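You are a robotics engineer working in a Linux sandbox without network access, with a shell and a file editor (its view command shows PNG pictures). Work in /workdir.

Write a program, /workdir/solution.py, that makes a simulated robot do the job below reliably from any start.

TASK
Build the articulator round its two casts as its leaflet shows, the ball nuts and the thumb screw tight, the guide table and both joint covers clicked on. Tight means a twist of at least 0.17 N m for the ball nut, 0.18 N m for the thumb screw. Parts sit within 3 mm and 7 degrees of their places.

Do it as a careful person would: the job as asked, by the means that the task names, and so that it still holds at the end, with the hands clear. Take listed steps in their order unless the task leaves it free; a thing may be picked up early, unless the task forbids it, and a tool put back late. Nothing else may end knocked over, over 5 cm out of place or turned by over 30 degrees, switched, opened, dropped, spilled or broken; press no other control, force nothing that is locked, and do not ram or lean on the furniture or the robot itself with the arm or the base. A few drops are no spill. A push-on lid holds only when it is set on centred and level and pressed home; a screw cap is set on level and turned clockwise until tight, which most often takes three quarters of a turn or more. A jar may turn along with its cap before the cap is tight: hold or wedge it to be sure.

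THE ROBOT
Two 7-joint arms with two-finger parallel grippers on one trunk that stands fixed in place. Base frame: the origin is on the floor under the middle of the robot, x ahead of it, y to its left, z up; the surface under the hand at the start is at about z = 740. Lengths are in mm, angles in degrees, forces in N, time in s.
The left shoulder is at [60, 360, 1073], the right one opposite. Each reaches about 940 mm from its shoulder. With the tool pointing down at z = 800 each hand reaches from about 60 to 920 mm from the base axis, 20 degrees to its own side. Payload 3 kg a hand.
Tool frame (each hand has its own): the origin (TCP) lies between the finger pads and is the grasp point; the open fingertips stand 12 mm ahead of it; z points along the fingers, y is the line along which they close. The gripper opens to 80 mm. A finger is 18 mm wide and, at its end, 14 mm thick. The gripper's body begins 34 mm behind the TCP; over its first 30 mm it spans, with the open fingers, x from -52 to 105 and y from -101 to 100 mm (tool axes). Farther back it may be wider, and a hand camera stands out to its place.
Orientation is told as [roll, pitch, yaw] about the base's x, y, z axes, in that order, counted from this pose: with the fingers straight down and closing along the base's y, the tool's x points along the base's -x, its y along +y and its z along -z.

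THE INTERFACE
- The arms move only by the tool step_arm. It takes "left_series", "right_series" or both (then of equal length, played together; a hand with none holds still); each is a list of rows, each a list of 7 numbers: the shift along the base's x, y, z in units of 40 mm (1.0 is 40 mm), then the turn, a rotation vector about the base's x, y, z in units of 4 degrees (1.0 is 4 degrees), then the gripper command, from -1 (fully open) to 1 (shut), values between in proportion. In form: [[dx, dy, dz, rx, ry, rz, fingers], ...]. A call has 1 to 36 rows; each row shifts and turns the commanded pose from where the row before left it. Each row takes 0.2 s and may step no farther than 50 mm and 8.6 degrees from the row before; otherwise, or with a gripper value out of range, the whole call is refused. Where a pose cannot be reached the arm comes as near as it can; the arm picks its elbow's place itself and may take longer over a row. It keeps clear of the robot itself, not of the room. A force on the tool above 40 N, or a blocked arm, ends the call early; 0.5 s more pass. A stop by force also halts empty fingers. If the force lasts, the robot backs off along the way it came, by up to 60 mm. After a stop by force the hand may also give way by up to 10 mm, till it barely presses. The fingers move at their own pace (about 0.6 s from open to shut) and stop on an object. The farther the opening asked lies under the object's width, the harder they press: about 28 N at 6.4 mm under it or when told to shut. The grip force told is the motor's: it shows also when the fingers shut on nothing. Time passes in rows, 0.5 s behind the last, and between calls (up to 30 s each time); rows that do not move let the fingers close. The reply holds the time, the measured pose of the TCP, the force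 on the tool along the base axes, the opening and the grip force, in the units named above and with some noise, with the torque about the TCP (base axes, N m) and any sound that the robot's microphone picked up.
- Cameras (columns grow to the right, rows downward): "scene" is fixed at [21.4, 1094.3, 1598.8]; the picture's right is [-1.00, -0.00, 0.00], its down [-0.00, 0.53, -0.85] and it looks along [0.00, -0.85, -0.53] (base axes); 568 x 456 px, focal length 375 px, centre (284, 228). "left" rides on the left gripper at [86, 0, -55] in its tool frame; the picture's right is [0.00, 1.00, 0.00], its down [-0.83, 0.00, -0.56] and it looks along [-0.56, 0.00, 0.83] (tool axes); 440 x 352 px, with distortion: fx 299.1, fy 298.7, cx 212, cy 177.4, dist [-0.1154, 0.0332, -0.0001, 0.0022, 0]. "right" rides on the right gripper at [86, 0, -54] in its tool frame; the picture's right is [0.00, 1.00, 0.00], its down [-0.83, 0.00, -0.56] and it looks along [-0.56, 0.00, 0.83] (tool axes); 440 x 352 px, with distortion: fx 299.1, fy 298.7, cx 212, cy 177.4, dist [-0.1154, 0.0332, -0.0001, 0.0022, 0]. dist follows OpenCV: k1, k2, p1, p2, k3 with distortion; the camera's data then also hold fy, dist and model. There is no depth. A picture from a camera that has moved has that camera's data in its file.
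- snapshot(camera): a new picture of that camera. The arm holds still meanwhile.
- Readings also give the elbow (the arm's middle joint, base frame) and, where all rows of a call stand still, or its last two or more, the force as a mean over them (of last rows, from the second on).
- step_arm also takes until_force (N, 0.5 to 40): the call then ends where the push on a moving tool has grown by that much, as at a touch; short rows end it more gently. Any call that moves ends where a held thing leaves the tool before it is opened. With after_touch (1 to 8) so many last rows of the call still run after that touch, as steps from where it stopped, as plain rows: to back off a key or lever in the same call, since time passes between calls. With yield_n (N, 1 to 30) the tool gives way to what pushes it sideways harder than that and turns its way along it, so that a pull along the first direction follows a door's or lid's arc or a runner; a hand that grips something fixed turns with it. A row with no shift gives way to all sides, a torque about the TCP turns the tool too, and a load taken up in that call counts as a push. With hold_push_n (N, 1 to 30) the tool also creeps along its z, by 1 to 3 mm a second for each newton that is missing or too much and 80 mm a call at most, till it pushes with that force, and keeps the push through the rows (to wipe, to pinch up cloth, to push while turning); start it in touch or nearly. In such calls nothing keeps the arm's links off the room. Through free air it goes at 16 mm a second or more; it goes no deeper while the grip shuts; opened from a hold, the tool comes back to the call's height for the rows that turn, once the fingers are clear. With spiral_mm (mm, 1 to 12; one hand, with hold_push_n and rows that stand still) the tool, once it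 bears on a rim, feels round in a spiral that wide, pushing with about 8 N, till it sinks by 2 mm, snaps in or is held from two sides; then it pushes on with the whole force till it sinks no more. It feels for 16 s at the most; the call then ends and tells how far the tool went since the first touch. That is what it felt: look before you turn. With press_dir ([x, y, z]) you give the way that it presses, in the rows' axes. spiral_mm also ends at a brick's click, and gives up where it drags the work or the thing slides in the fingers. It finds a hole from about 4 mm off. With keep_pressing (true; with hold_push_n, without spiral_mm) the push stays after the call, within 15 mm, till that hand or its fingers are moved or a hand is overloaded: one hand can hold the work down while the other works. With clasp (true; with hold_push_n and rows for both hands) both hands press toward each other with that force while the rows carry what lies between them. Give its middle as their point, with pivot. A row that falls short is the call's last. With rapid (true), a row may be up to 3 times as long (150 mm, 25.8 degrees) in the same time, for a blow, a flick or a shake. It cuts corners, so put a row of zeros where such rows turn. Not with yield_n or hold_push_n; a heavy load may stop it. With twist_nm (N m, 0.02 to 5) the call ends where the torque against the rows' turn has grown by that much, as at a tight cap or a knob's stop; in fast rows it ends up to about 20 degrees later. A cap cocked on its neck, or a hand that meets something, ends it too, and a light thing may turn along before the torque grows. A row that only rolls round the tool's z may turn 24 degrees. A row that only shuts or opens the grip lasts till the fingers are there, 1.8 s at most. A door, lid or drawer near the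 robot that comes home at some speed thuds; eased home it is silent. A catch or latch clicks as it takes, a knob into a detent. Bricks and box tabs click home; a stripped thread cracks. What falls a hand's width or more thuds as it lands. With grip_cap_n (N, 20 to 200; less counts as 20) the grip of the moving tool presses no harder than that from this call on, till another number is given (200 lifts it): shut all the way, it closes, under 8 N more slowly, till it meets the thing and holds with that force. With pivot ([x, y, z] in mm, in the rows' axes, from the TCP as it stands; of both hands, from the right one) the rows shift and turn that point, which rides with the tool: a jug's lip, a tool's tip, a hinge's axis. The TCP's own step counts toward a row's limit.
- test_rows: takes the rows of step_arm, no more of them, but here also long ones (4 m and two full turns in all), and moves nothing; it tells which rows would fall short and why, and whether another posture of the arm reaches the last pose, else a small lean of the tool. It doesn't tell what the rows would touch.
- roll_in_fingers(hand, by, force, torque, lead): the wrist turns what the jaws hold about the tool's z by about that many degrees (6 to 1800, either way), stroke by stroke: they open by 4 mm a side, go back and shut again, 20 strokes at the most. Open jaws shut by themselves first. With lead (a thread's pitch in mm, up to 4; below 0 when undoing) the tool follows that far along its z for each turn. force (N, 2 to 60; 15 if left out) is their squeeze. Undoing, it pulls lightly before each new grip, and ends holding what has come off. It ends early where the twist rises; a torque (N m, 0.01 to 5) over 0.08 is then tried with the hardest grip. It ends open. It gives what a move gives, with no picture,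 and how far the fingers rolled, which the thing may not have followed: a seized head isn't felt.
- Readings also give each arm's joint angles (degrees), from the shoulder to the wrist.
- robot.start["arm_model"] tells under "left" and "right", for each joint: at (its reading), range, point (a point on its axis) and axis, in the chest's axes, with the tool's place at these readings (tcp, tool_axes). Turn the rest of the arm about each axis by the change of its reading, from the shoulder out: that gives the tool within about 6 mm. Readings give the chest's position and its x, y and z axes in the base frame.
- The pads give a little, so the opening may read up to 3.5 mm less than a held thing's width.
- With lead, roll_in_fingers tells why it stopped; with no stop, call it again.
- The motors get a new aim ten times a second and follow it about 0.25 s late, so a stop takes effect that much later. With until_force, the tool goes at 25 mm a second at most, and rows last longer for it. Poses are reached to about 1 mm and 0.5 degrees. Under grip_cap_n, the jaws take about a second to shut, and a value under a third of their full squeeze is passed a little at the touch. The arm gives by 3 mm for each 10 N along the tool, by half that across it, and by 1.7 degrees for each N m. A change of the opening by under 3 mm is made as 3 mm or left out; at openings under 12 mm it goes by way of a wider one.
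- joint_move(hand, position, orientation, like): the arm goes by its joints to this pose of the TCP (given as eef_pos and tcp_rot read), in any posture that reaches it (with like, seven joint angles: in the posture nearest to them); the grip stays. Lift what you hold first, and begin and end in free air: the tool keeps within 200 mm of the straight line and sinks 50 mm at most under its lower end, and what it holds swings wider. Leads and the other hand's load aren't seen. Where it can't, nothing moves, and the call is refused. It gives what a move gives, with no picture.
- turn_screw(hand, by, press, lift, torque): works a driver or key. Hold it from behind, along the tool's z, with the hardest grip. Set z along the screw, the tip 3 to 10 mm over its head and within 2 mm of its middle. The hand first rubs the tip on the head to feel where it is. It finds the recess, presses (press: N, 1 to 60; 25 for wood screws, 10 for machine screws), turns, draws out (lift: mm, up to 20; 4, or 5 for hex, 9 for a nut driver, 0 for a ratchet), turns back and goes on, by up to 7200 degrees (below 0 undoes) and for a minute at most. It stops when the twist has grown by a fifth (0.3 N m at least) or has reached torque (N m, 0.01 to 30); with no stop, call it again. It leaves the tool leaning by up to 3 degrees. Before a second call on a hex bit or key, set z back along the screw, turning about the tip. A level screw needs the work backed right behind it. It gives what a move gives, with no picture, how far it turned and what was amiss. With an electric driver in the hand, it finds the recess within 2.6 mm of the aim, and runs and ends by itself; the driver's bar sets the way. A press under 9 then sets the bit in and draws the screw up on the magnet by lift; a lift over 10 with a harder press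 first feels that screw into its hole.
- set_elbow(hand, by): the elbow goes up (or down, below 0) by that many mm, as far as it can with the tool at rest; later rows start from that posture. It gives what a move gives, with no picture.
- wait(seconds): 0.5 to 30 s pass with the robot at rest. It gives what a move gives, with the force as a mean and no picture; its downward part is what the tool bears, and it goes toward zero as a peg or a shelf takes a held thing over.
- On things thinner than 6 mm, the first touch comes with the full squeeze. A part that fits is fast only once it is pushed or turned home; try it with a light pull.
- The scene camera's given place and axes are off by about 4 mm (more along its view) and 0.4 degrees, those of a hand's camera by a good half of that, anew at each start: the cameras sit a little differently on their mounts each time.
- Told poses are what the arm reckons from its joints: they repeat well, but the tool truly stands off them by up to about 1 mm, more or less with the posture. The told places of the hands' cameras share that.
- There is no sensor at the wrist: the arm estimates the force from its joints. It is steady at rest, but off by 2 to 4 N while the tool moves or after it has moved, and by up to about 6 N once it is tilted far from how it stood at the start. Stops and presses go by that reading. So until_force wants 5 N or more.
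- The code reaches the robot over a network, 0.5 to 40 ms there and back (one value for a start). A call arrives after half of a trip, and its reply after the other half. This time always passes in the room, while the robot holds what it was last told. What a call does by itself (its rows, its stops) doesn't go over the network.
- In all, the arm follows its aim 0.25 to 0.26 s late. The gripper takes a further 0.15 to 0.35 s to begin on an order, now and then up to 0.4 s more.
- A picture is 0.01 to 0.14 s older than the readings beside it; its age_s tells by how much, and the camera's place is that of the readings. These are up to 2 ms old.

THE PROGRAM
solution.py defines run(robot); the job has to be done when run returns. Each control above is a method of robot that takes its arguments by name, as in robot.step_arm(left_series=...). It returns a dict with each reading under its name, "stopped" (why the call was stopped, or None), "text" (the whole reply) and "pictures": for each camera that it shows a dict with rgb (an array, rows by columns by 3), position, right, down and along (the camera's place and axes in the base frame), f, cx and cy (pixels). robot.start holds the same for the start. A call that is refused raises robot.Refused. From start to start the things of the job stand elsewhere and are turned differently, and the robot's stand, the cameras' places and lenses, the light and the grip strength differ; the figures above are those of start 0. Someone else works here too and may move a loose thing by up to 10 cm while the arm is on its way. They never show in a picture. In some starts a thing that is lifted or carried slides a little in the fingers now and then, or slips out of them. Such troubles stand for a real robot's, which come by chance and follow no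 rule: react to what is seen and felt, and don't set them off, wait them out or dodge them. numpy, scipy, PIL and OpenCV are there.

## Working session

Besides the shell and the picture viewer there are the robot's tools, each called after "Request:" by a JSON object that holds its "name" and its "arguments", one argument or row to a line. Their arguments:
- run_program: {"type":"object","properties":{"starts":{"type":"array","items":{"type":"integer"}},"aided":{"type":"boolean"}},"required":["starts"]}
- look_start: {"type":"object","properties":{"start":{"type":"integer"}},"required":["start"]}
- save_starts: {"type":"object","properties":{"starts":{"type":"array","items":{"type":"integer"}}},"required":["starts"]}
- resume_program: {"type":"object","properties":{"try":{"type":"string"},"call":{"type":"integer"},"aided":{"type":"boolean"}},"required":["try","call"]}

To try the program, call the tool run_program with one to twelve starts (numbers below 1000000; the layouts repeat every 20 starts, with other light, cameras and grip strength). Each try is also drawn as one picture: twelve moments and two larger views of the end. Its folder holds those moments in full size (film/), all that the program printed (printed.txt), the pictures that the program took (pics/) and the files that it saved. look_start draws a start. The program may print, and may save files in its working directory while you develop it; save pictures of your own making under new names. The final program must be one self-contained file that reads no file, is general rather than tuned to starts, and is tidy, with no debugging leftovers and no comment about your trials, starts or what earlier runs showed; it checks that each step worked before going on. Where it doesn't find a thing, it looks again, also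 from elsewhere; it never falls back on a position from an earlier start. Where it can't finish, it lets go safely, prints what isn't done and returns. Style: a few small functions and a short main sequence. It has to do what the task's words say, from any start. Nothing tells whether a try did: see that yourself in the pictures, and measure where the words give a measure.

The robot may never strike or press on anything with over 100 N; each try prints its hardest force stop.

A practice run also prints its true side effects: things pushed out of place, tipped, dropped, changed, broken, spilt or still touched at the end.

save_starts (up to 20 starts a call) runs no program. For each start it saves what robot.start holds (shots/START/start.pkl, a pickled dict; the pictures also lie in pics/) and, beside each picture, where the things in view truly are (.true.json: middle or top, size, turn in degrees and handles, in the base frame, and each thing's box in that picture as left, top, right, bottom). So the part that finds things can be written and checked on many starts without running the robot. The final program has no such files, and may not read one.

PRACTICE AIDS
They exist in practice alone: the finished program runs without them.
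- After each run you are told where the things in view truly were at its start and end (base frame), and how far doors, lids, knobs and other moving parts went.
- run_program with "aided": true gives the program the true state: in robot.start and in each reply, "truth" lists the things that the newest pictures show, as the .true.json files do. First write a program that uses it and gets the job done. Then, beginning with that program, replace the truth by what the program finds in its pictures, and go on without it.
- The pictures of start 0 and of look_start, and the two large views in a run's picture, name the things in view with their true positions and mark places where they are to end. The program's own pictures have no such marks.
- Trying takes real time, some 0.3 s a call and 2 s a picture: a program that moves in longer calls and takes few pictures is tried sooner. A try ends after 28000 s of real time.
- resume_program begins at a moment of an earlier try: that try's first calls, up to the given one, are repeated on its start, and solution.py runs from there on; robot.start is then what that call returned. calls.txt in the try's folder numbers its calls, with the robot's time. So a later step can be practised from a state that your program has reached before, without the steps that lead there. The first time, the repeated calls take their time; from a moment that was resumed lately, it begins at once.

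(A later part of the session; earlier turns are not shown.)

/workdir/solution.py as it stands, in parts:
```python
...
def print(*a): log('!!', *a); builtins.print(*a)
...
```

```bash
cd /workdir && cat src/50_bench.py src/60_plan.py
```

```text
# ---------------------------------------------------------------- what is known of the bench

@dataclass(eq=False)
class Part:
    kind: Kind
    seat: np.ndarray = None
    pose: np.ndarray = None
    built: bool = False
    attached: bool = False  # whether it has been started on its thread

    @property
    def centre(self):
        return carry(self.pose, self.kind.shape.middle)


def all_turns(pose, period):
    return [pose @ turn('z', yaw) for yaw in range(0, 360, period or 15)]


@lru_cache(maxsize=4)
def assembled(parts):
    """The parts in their seats, as one thing."""
    shape = Shape()
    for part in parts:
        shape.join(part.kind.shape, part.seat[:3, 3])
    return Kind('articulator', shape, list({colour for part in parts for colour in part.kind.colours}), 360)


class Bench:
    def __init__(self, arms):
        self.arms = arms   # the one at work comes first
        self.gauge = None  # the arm whose camera last measured the lower frame
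        self.base = Part(LOWER_FRAME, np.eye(4), built=True)
        self.parts = [Part(kind, shift(*seat)) for kind, seat in LEAFLET]
        self.things = [Part(RACK), self.base, *self.parts]
        self.scenery = np.zeros((0, 3))
        self.back = (0,), (np.inf,)  # the leaflets' foot, as its y and x values
        self.surveys = 0

    @property
    def built(self):
        return tuple(thing for thing in self.things if thing.built)

    @property
    def clicked(self):
        """Whether a snap has been heard during this step, and no pop that undid it."""
        return sum(arm.snaps for arm in self.arms) > 0

    def others(self, *parts):
        return [(thing.kind.shape, thing.pose) for thing in self.things if thing not in parts and thing.pose is not None]

    def obstacles(self, *parts):
        return np.concatenate([self.scenery] + [carry(pose, shape.skin) for shape, pose in self.others(*parts)])

    def obstacles_to_come(self, part):
        """What will stand about when it is the part's turn."""
        earlier = self.parts[:self.parts.index(part)]
        built = [carry(self.base.pose @ other.seat, other.kind.shape.skin) for other in earlier]
        return np.concatenate([self.obstacles(part, *earlier), *built])

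    def note(self, part, pose):
        """Takes down a part's pose. What is built goes along with the lower frame."""
        for thing in self.parts:
            if part is self.base and thing.built:
                thing.pose = pose @ inv(part.pose) @ thing.pose
        part.pose = pose

    def before_leaflets(self, pose):
        ys, xs = self.back
        return pose[0, 3] < xs[abs(np.subtract(ys, pose[1, 3])).argmin()] - 2

    def search(self, overview, part, least=CREDIBLE):
        """Looks for a part in an overview; for one that has gone astray also on the articulator. Returns whether it shows."""
        things, kind = self.built if part is self.base else (part,), part.kind
        if part is self.base:
            kind = assembled(things)
        elif part.pose is not None and norm((part.centre - self.base.centre)[:2]) < 200:
            floors = {17, part.seat[2, 3], *(thing.kind.shape.heights(thing.seat)[1] for thing in self.built[-5:])}
            kind = replace(kind, rests=[*kind.rests, *itertools.product({tilt for tilt, _ in kind.rests}, floors)])
        merit, pose = overview.find(kind, self.others(*things), self.before_leaflets, CERTAIN if part.pose is None else 1)
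        if merit > least:
            self.note(part, pose)
        return merit > least

    def chart(self, pictures):
        """Finds the leaflets, the parts that aren't built in yet, and what else stands about."""
        overview = Overview(pictures, (200, -704), (1000, 576))
        self.back = overview.grid[0, :, 1], overview.leaflet_foot
        wanted = [thing for thing in self.things if thing is self.base or not thing.built]
        for thing in wanted:
            thing.pose = thing.pose if thing.built else None
        for thing in sorted(wanted, key=lambda thing: -thing.kind.shape.radius):
            self.search(overview, thing, DOUBTFUL if self.surveys else CREDIBLE)
        self.scenery = np.r_[overview.leaflets(), overview.clutter(self.others())]

    def neighbours(self, part, within):
        """The other loose parts that lie within a distance of a part."""
        loose = [other for other in self.parts if other is not part and other.pose is not None and not other.built]
        return [other for other in loose
                if part.kind.shape.distance(carry(inv(part.pose) @ other.pose, other.kind.shape.skin)).min() < within]

    def misfit(self, part):
        """How far a part is from its seat, in mm and in degrees."""
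        return part.kind.apart(self.base.pose @ part.seat, part.pose)

    def sits(self, part):
        """Whether a part is in its seat, or on its way down its thread."""
        if part.kind in CLICKED:
            return self.clicked
        distance, angle = self.misfit(part)
        return distance < 13 if part.attached else distance < np.hypot(part.kind.play, part.kind.proud) and angle < 7

    def seats(self, part):
        return all_turns(self.base.pose @ part.seat @ shift(z=part.kind.proud), part.kind.period)

    def spare_places(self, part):
        """Poses at which a part can be put aside, with room all round and in easy reach of both arms."""
        if part.kind is PIN:  # it stands only in its rack
            return all_turns(part.pose, 0)
        spots = np.array(list(itertools.product(range(380, 580, 15), range(-330, 391, 15))))
        room = cKDTree(self.obstacles(part)[:, :2]).query(spots)[0] - part.kind.shape.radius
        too_far = np.max([norm(spots - arm.shoulder[:2]) - 750 for arm in self.arms], axis=0).clip(0)
        spot = spots[np.argmax(np.minimum(room, 70) - too_far - 0.05 * norm(spots - part.centre[:2]))]
        return all_turns(shift(*spot) @ resting(part.kind.shape, part.kind.rests[0][0], 0), 15)


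# ---------------------------------------------------------------- planning

MEETING = np.array([430.0, 0.0, 1000.0])


@dataclass(eq=False)
class Grip:
    tool: np.ndarray  # the tool's pose in the part's axes
    width: float
    lean: float
    cost: float


@lru_cache(maxsize=None)
def grips(kind):
    found = []
    for rank, (x, y, z, yaw, back, width) in enumerate(kind.holds):
        for spin, lean in itertools.product(range(0, 360, 180 if kind.period else 15), range(-175, 181, 5)):
            tool = shift(x, y, z) @ turn('z', yaw + spin) @ DOWN @ turn('y', lean) @ shift(z=-back)
            askew = abs(wrap(lean, 90))
            found.append(Grip(tool, width, lean, 0.03 * rank + 5 * bool(askew) + 0.05 * askew))
    return found


def clearance(shape, pose, points):
    near = points[norm(points - carry(pose, shape.middle)) < shape.radius + 15]
    return shape.distance(carry(inv(pose), near)).min(initial=15)


def finger_room(shape, pose, grip, points):
    """The hand's margin from a shape between its open fingers and from points around it, and the opening that gives it."""
    openings = [min(round(grip.width + extra), WIDE) for extra in (20, 12, 7)]
    skin = carry(inv(grip.tool), shape.skin)
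    return max((min(finger_shape(opening).distance(skin[skin[:, 2] < FINGERTIP]).min() + 0.5,
                    clearance(hand_shape(opening), pose @ grip.tool, points)), opening) for opening in openings)


def crowding(margin):
    return 25 / margin - 2.5 if margin > 0.5 else np.inf


def cheapest(options, extra):
    """The least sum of an option's cost and its extra cost, which is slow to work out; and that option."""
    best = np.inf, None
    for cost, option in sorted(options, key=itemgetter(0)):
        if cost < best[0]:
            best = min(best, (cost + extra(option), option), key=itemgetter(0))
    return best


def need(choice, reason):
    cost, option = choice
    if cost == np.inf:
        raise Setback(reason)
    return option


def beside_meeting(arm):
    return tool_pose(MEETING + (0, 220 * arm.sign, 0), -30 * arm.sign)


def meeting(giver, grip, receiver, other):
    """The cost and the giver's pose for a handover in which both hands lean alike toward each other."""
    lean = np.arccos(np.clip(grip.tool[:3, 2] @ other.tool[:3, 2], -1, 1)) / 2
    options = []
    for heading in range(0, 360, 10):
        taking = tool_pose(MEETING, heading, (-receiver.sign * lean, 0, 0))
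        giving = taking @ inv(other.tool) @ grip.tool
        unlike = norm(giving[:3, 2] - taking[:3, 2] * (1, -1, 1))
        options.append((20 * unlike + giver.strain(giving) + receiver.strain(taking), giving))
    return min(options, key=itemgetter(0))


def route(arm, goal, obstacles):
    """The way to a goal: up, across at the lowest height that is clear, and down."""
    bodies = [(hand_shape(round(arm.width)), np.eye(4)), (hand_shape(arm.opening), np.eye(4))]
    if arm.held:
        bodies[1] = arm.held.kind.shape, inv(arm.grip.tool)
    for height in np.arange(np.clip(max(arm.aim[2, 3], goal[2, 3]), BENCH + 90, 1060), 1075, 15):
        up, over = (arm.in_reach(raised(pose, height)) for pose in (arm.aim, goal))
        if all(clearance(shape, pose @ offset, obstacles) > 12
               for pose in arm.line(up, over, 25) for shape, offset in bodies):
            break
    return [pose for pose, end in ((up, arm.aim), (over, goal)) if pose[2, 3] > end[2, 3] + 1] + [goal]


class Planner:
    """Chooses the arms and the grips for bringing a part to its seat, or for putting it aside."""

    def __init__(self, bench, part, aside=False, obstacles=None):
        self.part, self.arms, self.aside = part, bench.arms, aside
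        self.entry = 24 if aside else part.kind.entry - part.kind.proud
        self.places = bench.spare_places(part) if aside else bench.seats(part)
        self.most_tilt = 50 if aside else 5 if part.kind in THREADED else 21
        self.obstacles = bench.obstacles(part) if obstacles is None else obstacles
        self.rooms, self.passes = {}, {}

    def room(self, pose, grip):
        tool = pose @ grip.tool
        key = (tool.round(2) + 0).tobytes(), grip.width
        if key not in self.rooms:
            lowest = hand_shape(grip.width).heights(tool)[0]
            beside = self.obstacles[self.obstacles[:, 2] > lowest - 0.5]
            self.rooms[key] = finger_room(self.part.kind.shape, pose, grip, beside) if lowest > BENCH - 1 else (0, WIDE)
        return self.rooms[key]

    def tightness(self, arm, pose, grip):
        forearm_room = norm(self.obstacles - arm.forearm_end(pose @ grip.tool)).min() - LIMB_RADIUS
        return crowding(min(self.room(pose, grip)[0], forearm_room / 2))

    def final_tilt(self, grip):
        return tilt_of(self.places[0] @ grip.tool @ DOWN)

    def turns_over(self, grip):
        return self.final_tilt(grip) > 60

    def placing(self, arm, grip):
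        """The cost and the best of the places for an arm that holds the part in a grip."""
        if self.final_tilt(grip) > self.most_tilt:
            return np.inf, None
        return cheapest([(arm.strain(place @ grip.tool), place) for place in self.places],
                        lambda place: self.tightness(arm, place, grip))

    def passing(self, grip, receiver, giver=None):
        """The cost and the grip with which the receiver best takes the part over from the other hand."""
        hand = carry(grip.tool, hand_shape(grip.width).skin)

        def extra(other):
            cost = crowding(finger_room(self.part.kind.shape, np.eye(4), other, hand)[0]) + self.fouling(other)
            if cost < np.inf:
                cost += self.placing(receiver, other)[0] + (meeting(giver, grip, receiver, other)[0] if giver else 0)
            return cost
        return cheapest([(other.cost + 5 * abs(other.tool[:3, 1] @ grip.tool[:3, 1]), other)
                         for other in grips(self.part.kind) if other.lean % 180 == 0 and self.final_tilt(other) < 1], extra)

    def fouling(self, grip):
        return 0 if clearance(hand_shape(grip.width + 6), grip.tool, self.part.kind.shape.skin) > -0.8 else np.inf

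    def takings(self):
        """The grips that suit the way the part lies, each raised so that the hand stays above what it lies on."""
        floor = self.part.kind.shape.heights(self.part.pose)[0]
        for grip in grips(self.part.kind):
            tool = self.part.pose @ grip.tool
            tilt, skew = tilt_of(tool @ DOWN), abs(tool[2, 1])
            if tilt < 50 and skew < 0.35:
                lift = max(floor + 1.5 - hand_shape(grip.width).heights(tool)[0], 0)
                if lift < 4.5:
                    yield replace(grip, tool=inv(self.part.pose) @ shift(z=lift) @ tool,
                                  cost=grip.cost + 0.1 * tilt + 20 * skew + lift)

    def onward(self, arm, grip):
        """The cost of getting the part to its place from a grip, by way of the other hand if it must be turned over."""
        if not self.turns_over(grip):
            return self.placing(arm, grip)[0]
        key = arm, grip.width, grip.lean
        if key not in self.passes:
            self.passes[key] = self.passing(grip, arm.other)[0]
        return self.passes[key]

    def taking(self):
        """The cost, and the arm and grip with which to pick the part up. The arm at work is preferred."""
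        def extra(option):
            arm, grip = option
            cost = self.tightness(arm, self.part.pose, grip) + self.fouling(grip)
            return cost + self.onward(arm, grip) if cost < np.inf else cost
        return cheapest([(grip.cost + arm.strain(self.part.pose @ grip.tool) + rank, (arm, grip))
                         for grip in self.takings() for rank, arm in enumerate(self.arms)], extra)
```

```bash
cd /workdir && cat src/70_look.py src/75_carry.py
```

```text
# ---------------------------------------------------------------- looking

SURVEY_ROWS = [(424, 970, 0, 24), (670, 980, 0, 14), (758, 975, 180, -20)]  # the tool's x, z, heading and pitch
SURVEY_COLUMNS = {'left': (290, 150, 10), 'right': (-440, -280, -130)}


def park(bench, arm):
    if not arm.parked:
        arm.move(*route(arm, arm.rest, bench.obstacles(arm.held)))
        if arm.cramped or arm.windup > 40:
            arm.unwind()


def travel(bench, arm, goal):
    """Moves an arm over the things on the bench to a pose, once the other arm is out of its way."""
    park(bench, arm.other)
    bench.arms = [arm, arm.other]
    if arm.cramped or arm.windup > 80 and not arm.held:
        park(bench, arm)
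    arm.move(*route(arm, goal, bench.obstacles(arm.held)))


def look_from(bench, arm, poses):
    pictures = []
    for pose in poses:
        travel(bench, arm, pose)
        pictures.append(arm.look())
    return pictures


def stations(arm):
    return [tool_pose((x, y, z), heading, (0, np.radians(pitch), 0))
            for row, (x, z, heading, pitch) in enumerate(SURVEY_ROWS) for y in SURVEY_COLUMNS[arm.side][::(-1) ** row]]


def survey(bench):
    """Looks over the whole bench with both hands, and from other places than the last time."""
    pictures, aside = [], shift(y=(0, -45, 45)[bench.surveys % 3])
    for arm in bench.arms:
        arm.opening = WIDE
        own = look_from(bench, arm, [aside @ pose for pose in stations(arm)])
        arm.calibrate(own)
        pictures += own
    bench.chart(pictures)
    bench.gauge = None
    bench.surveys += 1


def around(part, pictures):
    return Overview(pictures, part.centre[:2].round() - 176, part.centre[:2].round() + 176)


def on_thread(bench, part):
    """Looks for a nut or screw along its thread. Returns whether it shows there."""
    pictures, others = inspect(bench, bench.arms[0]), bench.others(part)
    guesses = [bench.base.pose @ part.seat @ shift(z=z) for z in (0, 3, 6)]
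    part.pose = best_fit(part.kind.shape, guesses, pictures, (1, 1, 3, 0.01, 0.01, 0.01), others)[1]
    return credit(part.kind, part.pose, pictures, others) > CREDIBLE


def relocate(bench, part):
    """Looks for a part around where it was last, and then all over the bench."""
    if part.attached and on_thread(bench, part):
        return
    if part.pose is not None:
        centre, pictures = part.centre[:2], []
        for arm in bench.arms:
            arm.opening = WIDE
            pictures += look_from(bench, arm, [pose for pose in stations(arm) if all(abs(pose[:2, 3] - centre) < (300, 170))])
        if pictures and bench.search(around(part, pictures), part):
            return
    survey(bench)


def inspect(bench, arm):
    """Measures the lower frame anew. Returns the two pictures taken for that."""
    base = bench.base
    top = max(thing.kind.shape.heights(thing.pose)[1] for thing in bench.built)
    poses = [arm.in_reach(tool_pose((*base.pose[:2, 3], top + 88), heading - 20 * arm.sign)) for heading in (-50, 50)]
    pictures = look_from(bench, arm, sorted(poses, key=lambda pose: abs(arm.heading(pose) - arm.heading(arm.aim))))
    merit, pose = best_fit(base.kind.shape, [base.pose], pictures, ON_BENCH, bench.others(base))
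    if merit < 0.47 and bench.search(around(base, pictures), base):
        merit, pose = best_fit(base.kind.shape, [base.pose, pose], pictures, ON_BENCH, bench.others(base))
    if merit < 0.32:
        raise Setback('the lower frame is not where it stood', base)
    bench.note(base, pose)
    bench.gauge = arm
    return pictures


def confirm_frame(bench, arm, picture):
    """Makes sure, past a held part, that the articulator still stands where it was measured."""
    others = bench.others(arm.held, *bench.built) + [(arm.held.kind.shape, picture.tool @ inv(arm.grip.tool))]
    merit, pose = best_fit(assembled(bench.built).shape, [bench.base.pose], [picture], ON_BENCH, others)
    if merit < 0.25 or apart(pose @ arm.held.seat, bench.base.pose @ arm.held.seat)[0] > 3:
        raise Setback('the lower frame is not where it stood', bench.base)


def reconsider(bench, part, pictures):
    """Makes sure from close by that a part lies the way up and round that it seemed to."""
    kind, others = part.kind, bench.others(part)
    merit, rival = likeliest(kind, part.pose, pictures, others)
    if kind.apart(rival, part.pose)[1] > 12 and merit > max(1.2 * credit(kind, part.pose, pictures, others), 0.3):
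        part.pose = rival
        raise Replan('it lies otherwise than it seemed')


def recheck(bench, part, pictures):
    """Refines a loose part's pose from close by, and makes sure that it still lies there."""
    kind, others = part.kind, bench.others(part)
    pose = settle(kind.shape, refit(kind, part.pose, pictures, others), pictures, others)
    shows = credit(kind, pose, pictures[-1:], others) > 0.15 or support(kind.shape, pose, pictures[-1:], others) > 0.25
    if not shows or kind.apart(pose, part.pose)[0] > max(kind.shape.radius / 6, 7):
        raise Setback(f'the {kind.name} is not where it lay')
    part.pose = pose if kind.period else unspun(pose, part.pose)


def regard(arm, picture):
    """Checks how the held part sits in the fingers, and takes note if it has slid. A round one stays in the pads' grooves."""
    kind, tool = arm.held.kind, picture.tool
    expected = tool @ inv(arm.grip.tool)
    steady = best_fit(kind.shape, [expected], [picture], (0.1, 0.1, 0.1, 0.1, 0.2, 0.2), pivot=tool)[0]
    if kind.period:
        guesses = [tool @ turn('y', tip) @ shift(x, 0, z) @ inv(arm.grip.tool)
                   for tip in (0, -8, 8) for x, z in ((0, 0), (0, 3), (0, 6), (-6, 0), (6, 0))]
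        merit, seen = best_fit(kind.shape, guesses, [picture], IN_HAND, pivot=tool)
    else:
        guesses = [expected @ shift(z=slide) for slide in (0, -3, -6, 3)]
        merit, seen = best_fit(kind.shape, guesses, [picture], IN_GROOVE, pivot=expected)
    if merit > 1.15 * steady + 0.04:
        arm.grip = replace(arm.grip, tool=inv(seen) @ tool)


# ---------------------------------------------------------------- taking and setting down

def pinch(arm, part, grip):
    """Shuts the fingers on a part, and takes note of how it sits between them."""
    if abs(arm.set_fingers(0, part.kind.squeeze) - grip.width + 1) > 3.5:
        arm.set_fingers(grip.width + 12)
        raise Setback('the fingers missed it')
    arm.held, arm.grip = part, grip


def note_grip(arm, pose):
    """Takes note of the held part's pose. The pads' grooves align a round part and partly centre it."""
    tool = inv(pose) @ arm.pose
    if not arm.held.kind.period:
        x, _, z = carry(inv(arm.grip.tool), tool[:3, 3])
        tool = arm.grip.tool @ shift(x * arm.grip.width / 50, 0, z)
    arm.grip = replace(arm.grip, tool=tool)


def close_in(arm, *goals):
    if arm.move(*goals, until_force=10) and apart(arm.pose, goals[-1])[0] > 1.5 and arm.move(goals[-1], until_force=10):
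        raise Setback('the hand met something on its way')


def pick(bench, planner, arm, grip):
    part = planner.part
    arm.opening = planner.room(part.pose, grip)[1]
    pictures = look_from(bench, arm, [shift(z=65) @ part.pose @ grip.tool])
    recheck(bench, part, pictures)
    if part.kind not in (PILLAR, PIN):
        reconsider(bench, part, pictures)
    close_in(arm, shift(z=50) @ part.pose @ grip.tool, part.pose @ grip.tool)
    recheck(bench, part, pictures + [arm.look()])
    if apart(arm.pose, part.pose @ grip.tool)[0] > 1.2:
        arm.move(part.pose @ grip.tool)
    pinch(arm, part, grip)
    part.pose = refit(part.kind, part.pose, [arm.look()], bench.others(part))
    note_grip(arm, part.pose)


def hand_over(bench, planner, giver):
    """Turns the held part over by passing it to the other hand."""
    receiver, part, shape = giver.other, giver.held, giver.held.kind.shape
    grip = need(planner.passing(giver.grip, receiver, giver), 'the other hand can get no hold of it')
    giving = meeting(giver, giver.grip, receiver, grip)[1]
    travel(bench, giver, beside_meeting(giver))
    giver.move(giving)
    regard(giver, giver.look())
    pose, fingers = giver.pose @ inv(giver.grip.tool), [(finger_shape(giver.grip.width), giver.pose)]
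    receiver.opening = finger_room(shape, pose, grip, carry(giver.pose, hand_shape(giver.grip.width).skin))[1]
    receiver.move(beside_meeting(receiver), pose @ grip.tool @ shift(z=-45))
    pictures = []
    for freedom in ((2, 2, 2, 0.01, 0.01, 0.01), (3, 3, 3, 0.5, 0.5, 0.5)):
        pictures.append(receiver.look())
        pose = fit(shape, pose, pictures, freedom, fingers, pivot=pose @ grip.tool)
        close_in(receiver, pose @ grip.tool)
    pinch(receiver, part, grip)
    note_grip(receiver, pose)
    giver.held = None
    giver.set_fingers(giver.grip.width + 14)
    giver.move(giver.aim @ shift(z=-70), beside_meeting(giver), stride=30)
    park(bench, giver)
    receiver.move(beside_meeting(receiver))
    return receiver


def fetch(bench, planner, arm, grip):
    """Picks the part up. Returns the arm that then holds it the right way up."""
    pick(bench, planner, arm, grip)
    return hand_over(bench, planner, arm) if planner.turns_over(grip) else arm


def tipped(picture, level, others):
    """Whether the upper frame has tipped from a level pose over the red plate's front edge."""
    poses = [level @ shift(y=-28.7) @ turn('x', angle) @ shift(y=28.7) for angle in (0, 2, 3, 4, 5, 6)]
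    return np.argmax([support(UPPER_FRAME.shape, pose, [picture], others) for pose in poses]) > 0


def enter_hole(arm, upper_frame, place):
    """Dips the held pin into the upper frame by sight, since a miss tips the frame unfelt. Returns the pin's place."""
    arm.move(arm.aim @ shift(0, 10, -4))
    picture, leans = arm.look(), itertools.product((-1.5, 0, 1.5), range(-2, 3))
    guesses = [picture.tool @ turn('x', aside) @ turn('y', ahead) @ inv(arm.grip.tool) for aside, ahead in leans]
    seen = best_fit(pin_tip_shape(), guesses, [picture], LEANING, pivot=picture.tool)[1]
    arm.grip = replace(arm.grip, tool=inv(seen) @ picture.tool)
    level = fit(UPPER_FRAME.shape, upper_frame.pose, [picture], ON_BENCH, [(PIN.shape, seen)])
    to_hole = carry(level, np.r_[FRONT_HOLE, 0]) - place[:3, 3]
    for ahead in (0, -3, 3):
        spot = shift(*(to_hole + ahead * picture.tool[:3, 0])[:2]) @ place
        above = shift(z=PIN.entry + 3) @ spot @ arm.grip.tool
        arm.move(above, shift(z=-7.5) @ above, stride=3)
        if not tipped(arm.look(), level, [(PIN.shape, arm.pose @ inv(arm.grip.tool))]):
            return spot
        arm.move(above, stride=2)
    raise Setback('it does not find its hole')


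def set_down(bench, planner, arm):
    """Carries the held part over its place and lowers it until it rests there. If it catches, it is tried a little aside."""
    part, entry = arm.held, planner.entry
    place = need(planner.placing(arm, arm.grip), 'it cannot be set down from this grip')
    picture, = look_from(bench, arm, [shift(z=entry + 12) @ place @ arm.grip.tool])
    regard(arm, picture)
    if not planner.aside:
        confirm_frame(bench, arm, picture)
    if part.kind is PIN and not planner.aside:
        place = enter_hole(arm, bench.built[-1], place)
    else:
        arm.move(shift(z=entry + 3) @ place @ arm.grip.tool, stride=4)
    goal, slack = place @ arm.grip.tool, np.clip(entry / 4, 2, 8)
    for attempt, offset in enumerate([(0, 0), (0, 0), *circle(1.4, count=6)[[0, 3, 1, 4, 2, 5]]]):
        if attempt > 1:
            arm.move(shift(z=2) @ arm.aim, raised(shift(*offset) @ goal, arm.aim[2, 3] + 2), stride=2)
        arm.move(shift(*offset, -5) @ goal, stride=2 if entry < 22 else 5, until_force=12 if attempt else 8)
        if arm.pose[2, 3] < goal[2, 3] + slack:
            break
    if not -3.5 < arm.pose[2, 3] - goal[2, 3] < slack:
        raise Setback('it does not come to rest in its place')
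    part.pose, arm.held = place, None


def let_go(arm):
    """Takes the push off the hand, so that it doesn't drop when the fingers open, and draws it back."""
    arm.follow([shift(z=arm.pose[2, 3] - arm.aim[2, 3]) @ arm.aim])
    arm.held = None
    arm.set_fingers(max(arm.width + 7, arm.opening))
    arm.move(arm.in_reach(shift(z=45) @ arm.aim), stride=15)
```

```bash
cd /workdir && cat dev/build.py && cp -r src old/src_v10 && python3 dev/build.py final && wc -l solution.py && head -25 solution.py && grep -nE "open\(|pickle|truth|import " solution.py; python3 -c "import solution; print('ok')"; python3 -m pyflakes solution.py 2>&1 | head; awk 'length>132' solution.py | wc -l; md5sum solution.py
```

```text
"""build.py            dev build;  build.py final;  build.py RUN_DIR CALL [STOP]   dev build resuming at a checkpoint"""
import sys,glob,pickle,base64,zlib
def records(path):
    with open(path,'rb') as f:
        while True:
            try: yield pickle.load(f)
            except EOFError: return
if __name__=='__main__':
    s=''.join(open(f).read() for f in sorted(glob.glob('/workdir/src/*.py'))); a=sys.argv[1:]; R=None
    if len(a)>1:
        S=[c for c in records(f'/workdir/runs/{a[0]}/checks.pkl') if c['n']==int(a[1])][0]; st=pickle.load(open('/workdir/shots/0/start.pkl','rb'))
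        S.update(arm_model=st['arm_model'],pictures={h:{k:v for k,v in st['pictures'][h].items() if k!='rgb'} for h in ('left','right')},stop=int(a[2]) if a[2:] else 0)
        R=base64.b64encode(zlib.compress(pickle.dumps(S))).decode()
    if a!=['final']: s+=open('/workdir/dev/hooks.py').read()+f'RESUME = {R!r}\n'
    compile(s,'solution.py','exec'); exec(s,{'__name__':'builtins'}); open('/workdir/solution.py','w').write(s); print(len(s.split('\n')),'lines')
1889 lines
1888 solution.py
import itertools
from dataclasses import dataclass, replace
from functools import cached_property, lru_cache
from operator import itemgetter

import cv2
import numpy as np
from scipy import ndimage
from scipy.spatial import ConvexHull, cKDTree
from scipy.spatial.transform import Rotation

UP = np.array([0.0, 0.0, 1.0])


# ---------------------------------------------------------------- geometry

def frame(axes=np.eye(3), origin=(0, 0, 0)):
    pose = np.eye(4)
    pose[:3, :3], pose[:3, 3] = axes, origin
    return pose


def shift(x=0.0, y=0.0, z=0.0):
    return frame(origin=(x, y, z))

1:import itertools
2:from dataclasses import dataclass, replace
3:from functools import cached_property, lru_cache
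4:from operator import itemgetter
6:import cv2
7:import numpy as np
8:from scipy import ndimage
9:from scipy.spatial import ConvexHull, cKDTree
10:from scipy.spatial.transform import Rotation
ok
python3.13: No module named pyflakes
0
0f483b6dc4865e743b4847c8b3e45b8b  solution.py
```

```bash
cd /workdir && python3 - <<'E'
p='src/10_geometry.py'; s=open(p).read()
if not s.startswith('"""'):
    s='''"""Builds a dental articulator round its two casts, in the leaflet's order.

The hand cameras find the parts by fitting their outlines to the pictures. Each part is picked up, turned over between
the hands if need be, set in its place, clicked or screwed home, and looked at before the next one follows.
"""
'''+s
open(p,'w').write(s)
E
rm -rf old/src_v10 && cp -r src old/src_v10 && python3 dev/build.py final && head -8 solution.py && python3 - <<'E'
import ast,re
s=open('/workdir/solution.py').read(); t=ast.parse(s)
names=[n.name for n in ast.walk(t) if isinstance(n,(ast.FunctionDef,ast.ClassDef))]+[x.id for n in t.body if isinstance(n,ast.Assign) for tg in n.targets for x in ast.walk(tg) if isinstance(x,ast.Name)]
print('unused:',[n for n in names if len(re.findall(r'\b'+n+r'\b',s))<2])
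E
md5sum solution.py
```

```text
1894 lines
"""Builds a dental articulator round its two casts, in the leaflet's order.

The hand cameras find the parts by fitting their outlines to the pictures. Each part is picked up, turned over between
the hands if need be, set in its place, clicked or screwed home, and looked at before the next one follows.
"""
import itertools
from dataclasses import dataclass, replace
from functools import cached_property, lru_cache
unused: []
7ec4eaf897ebdcd30d09159ecc136713  solution.py
```

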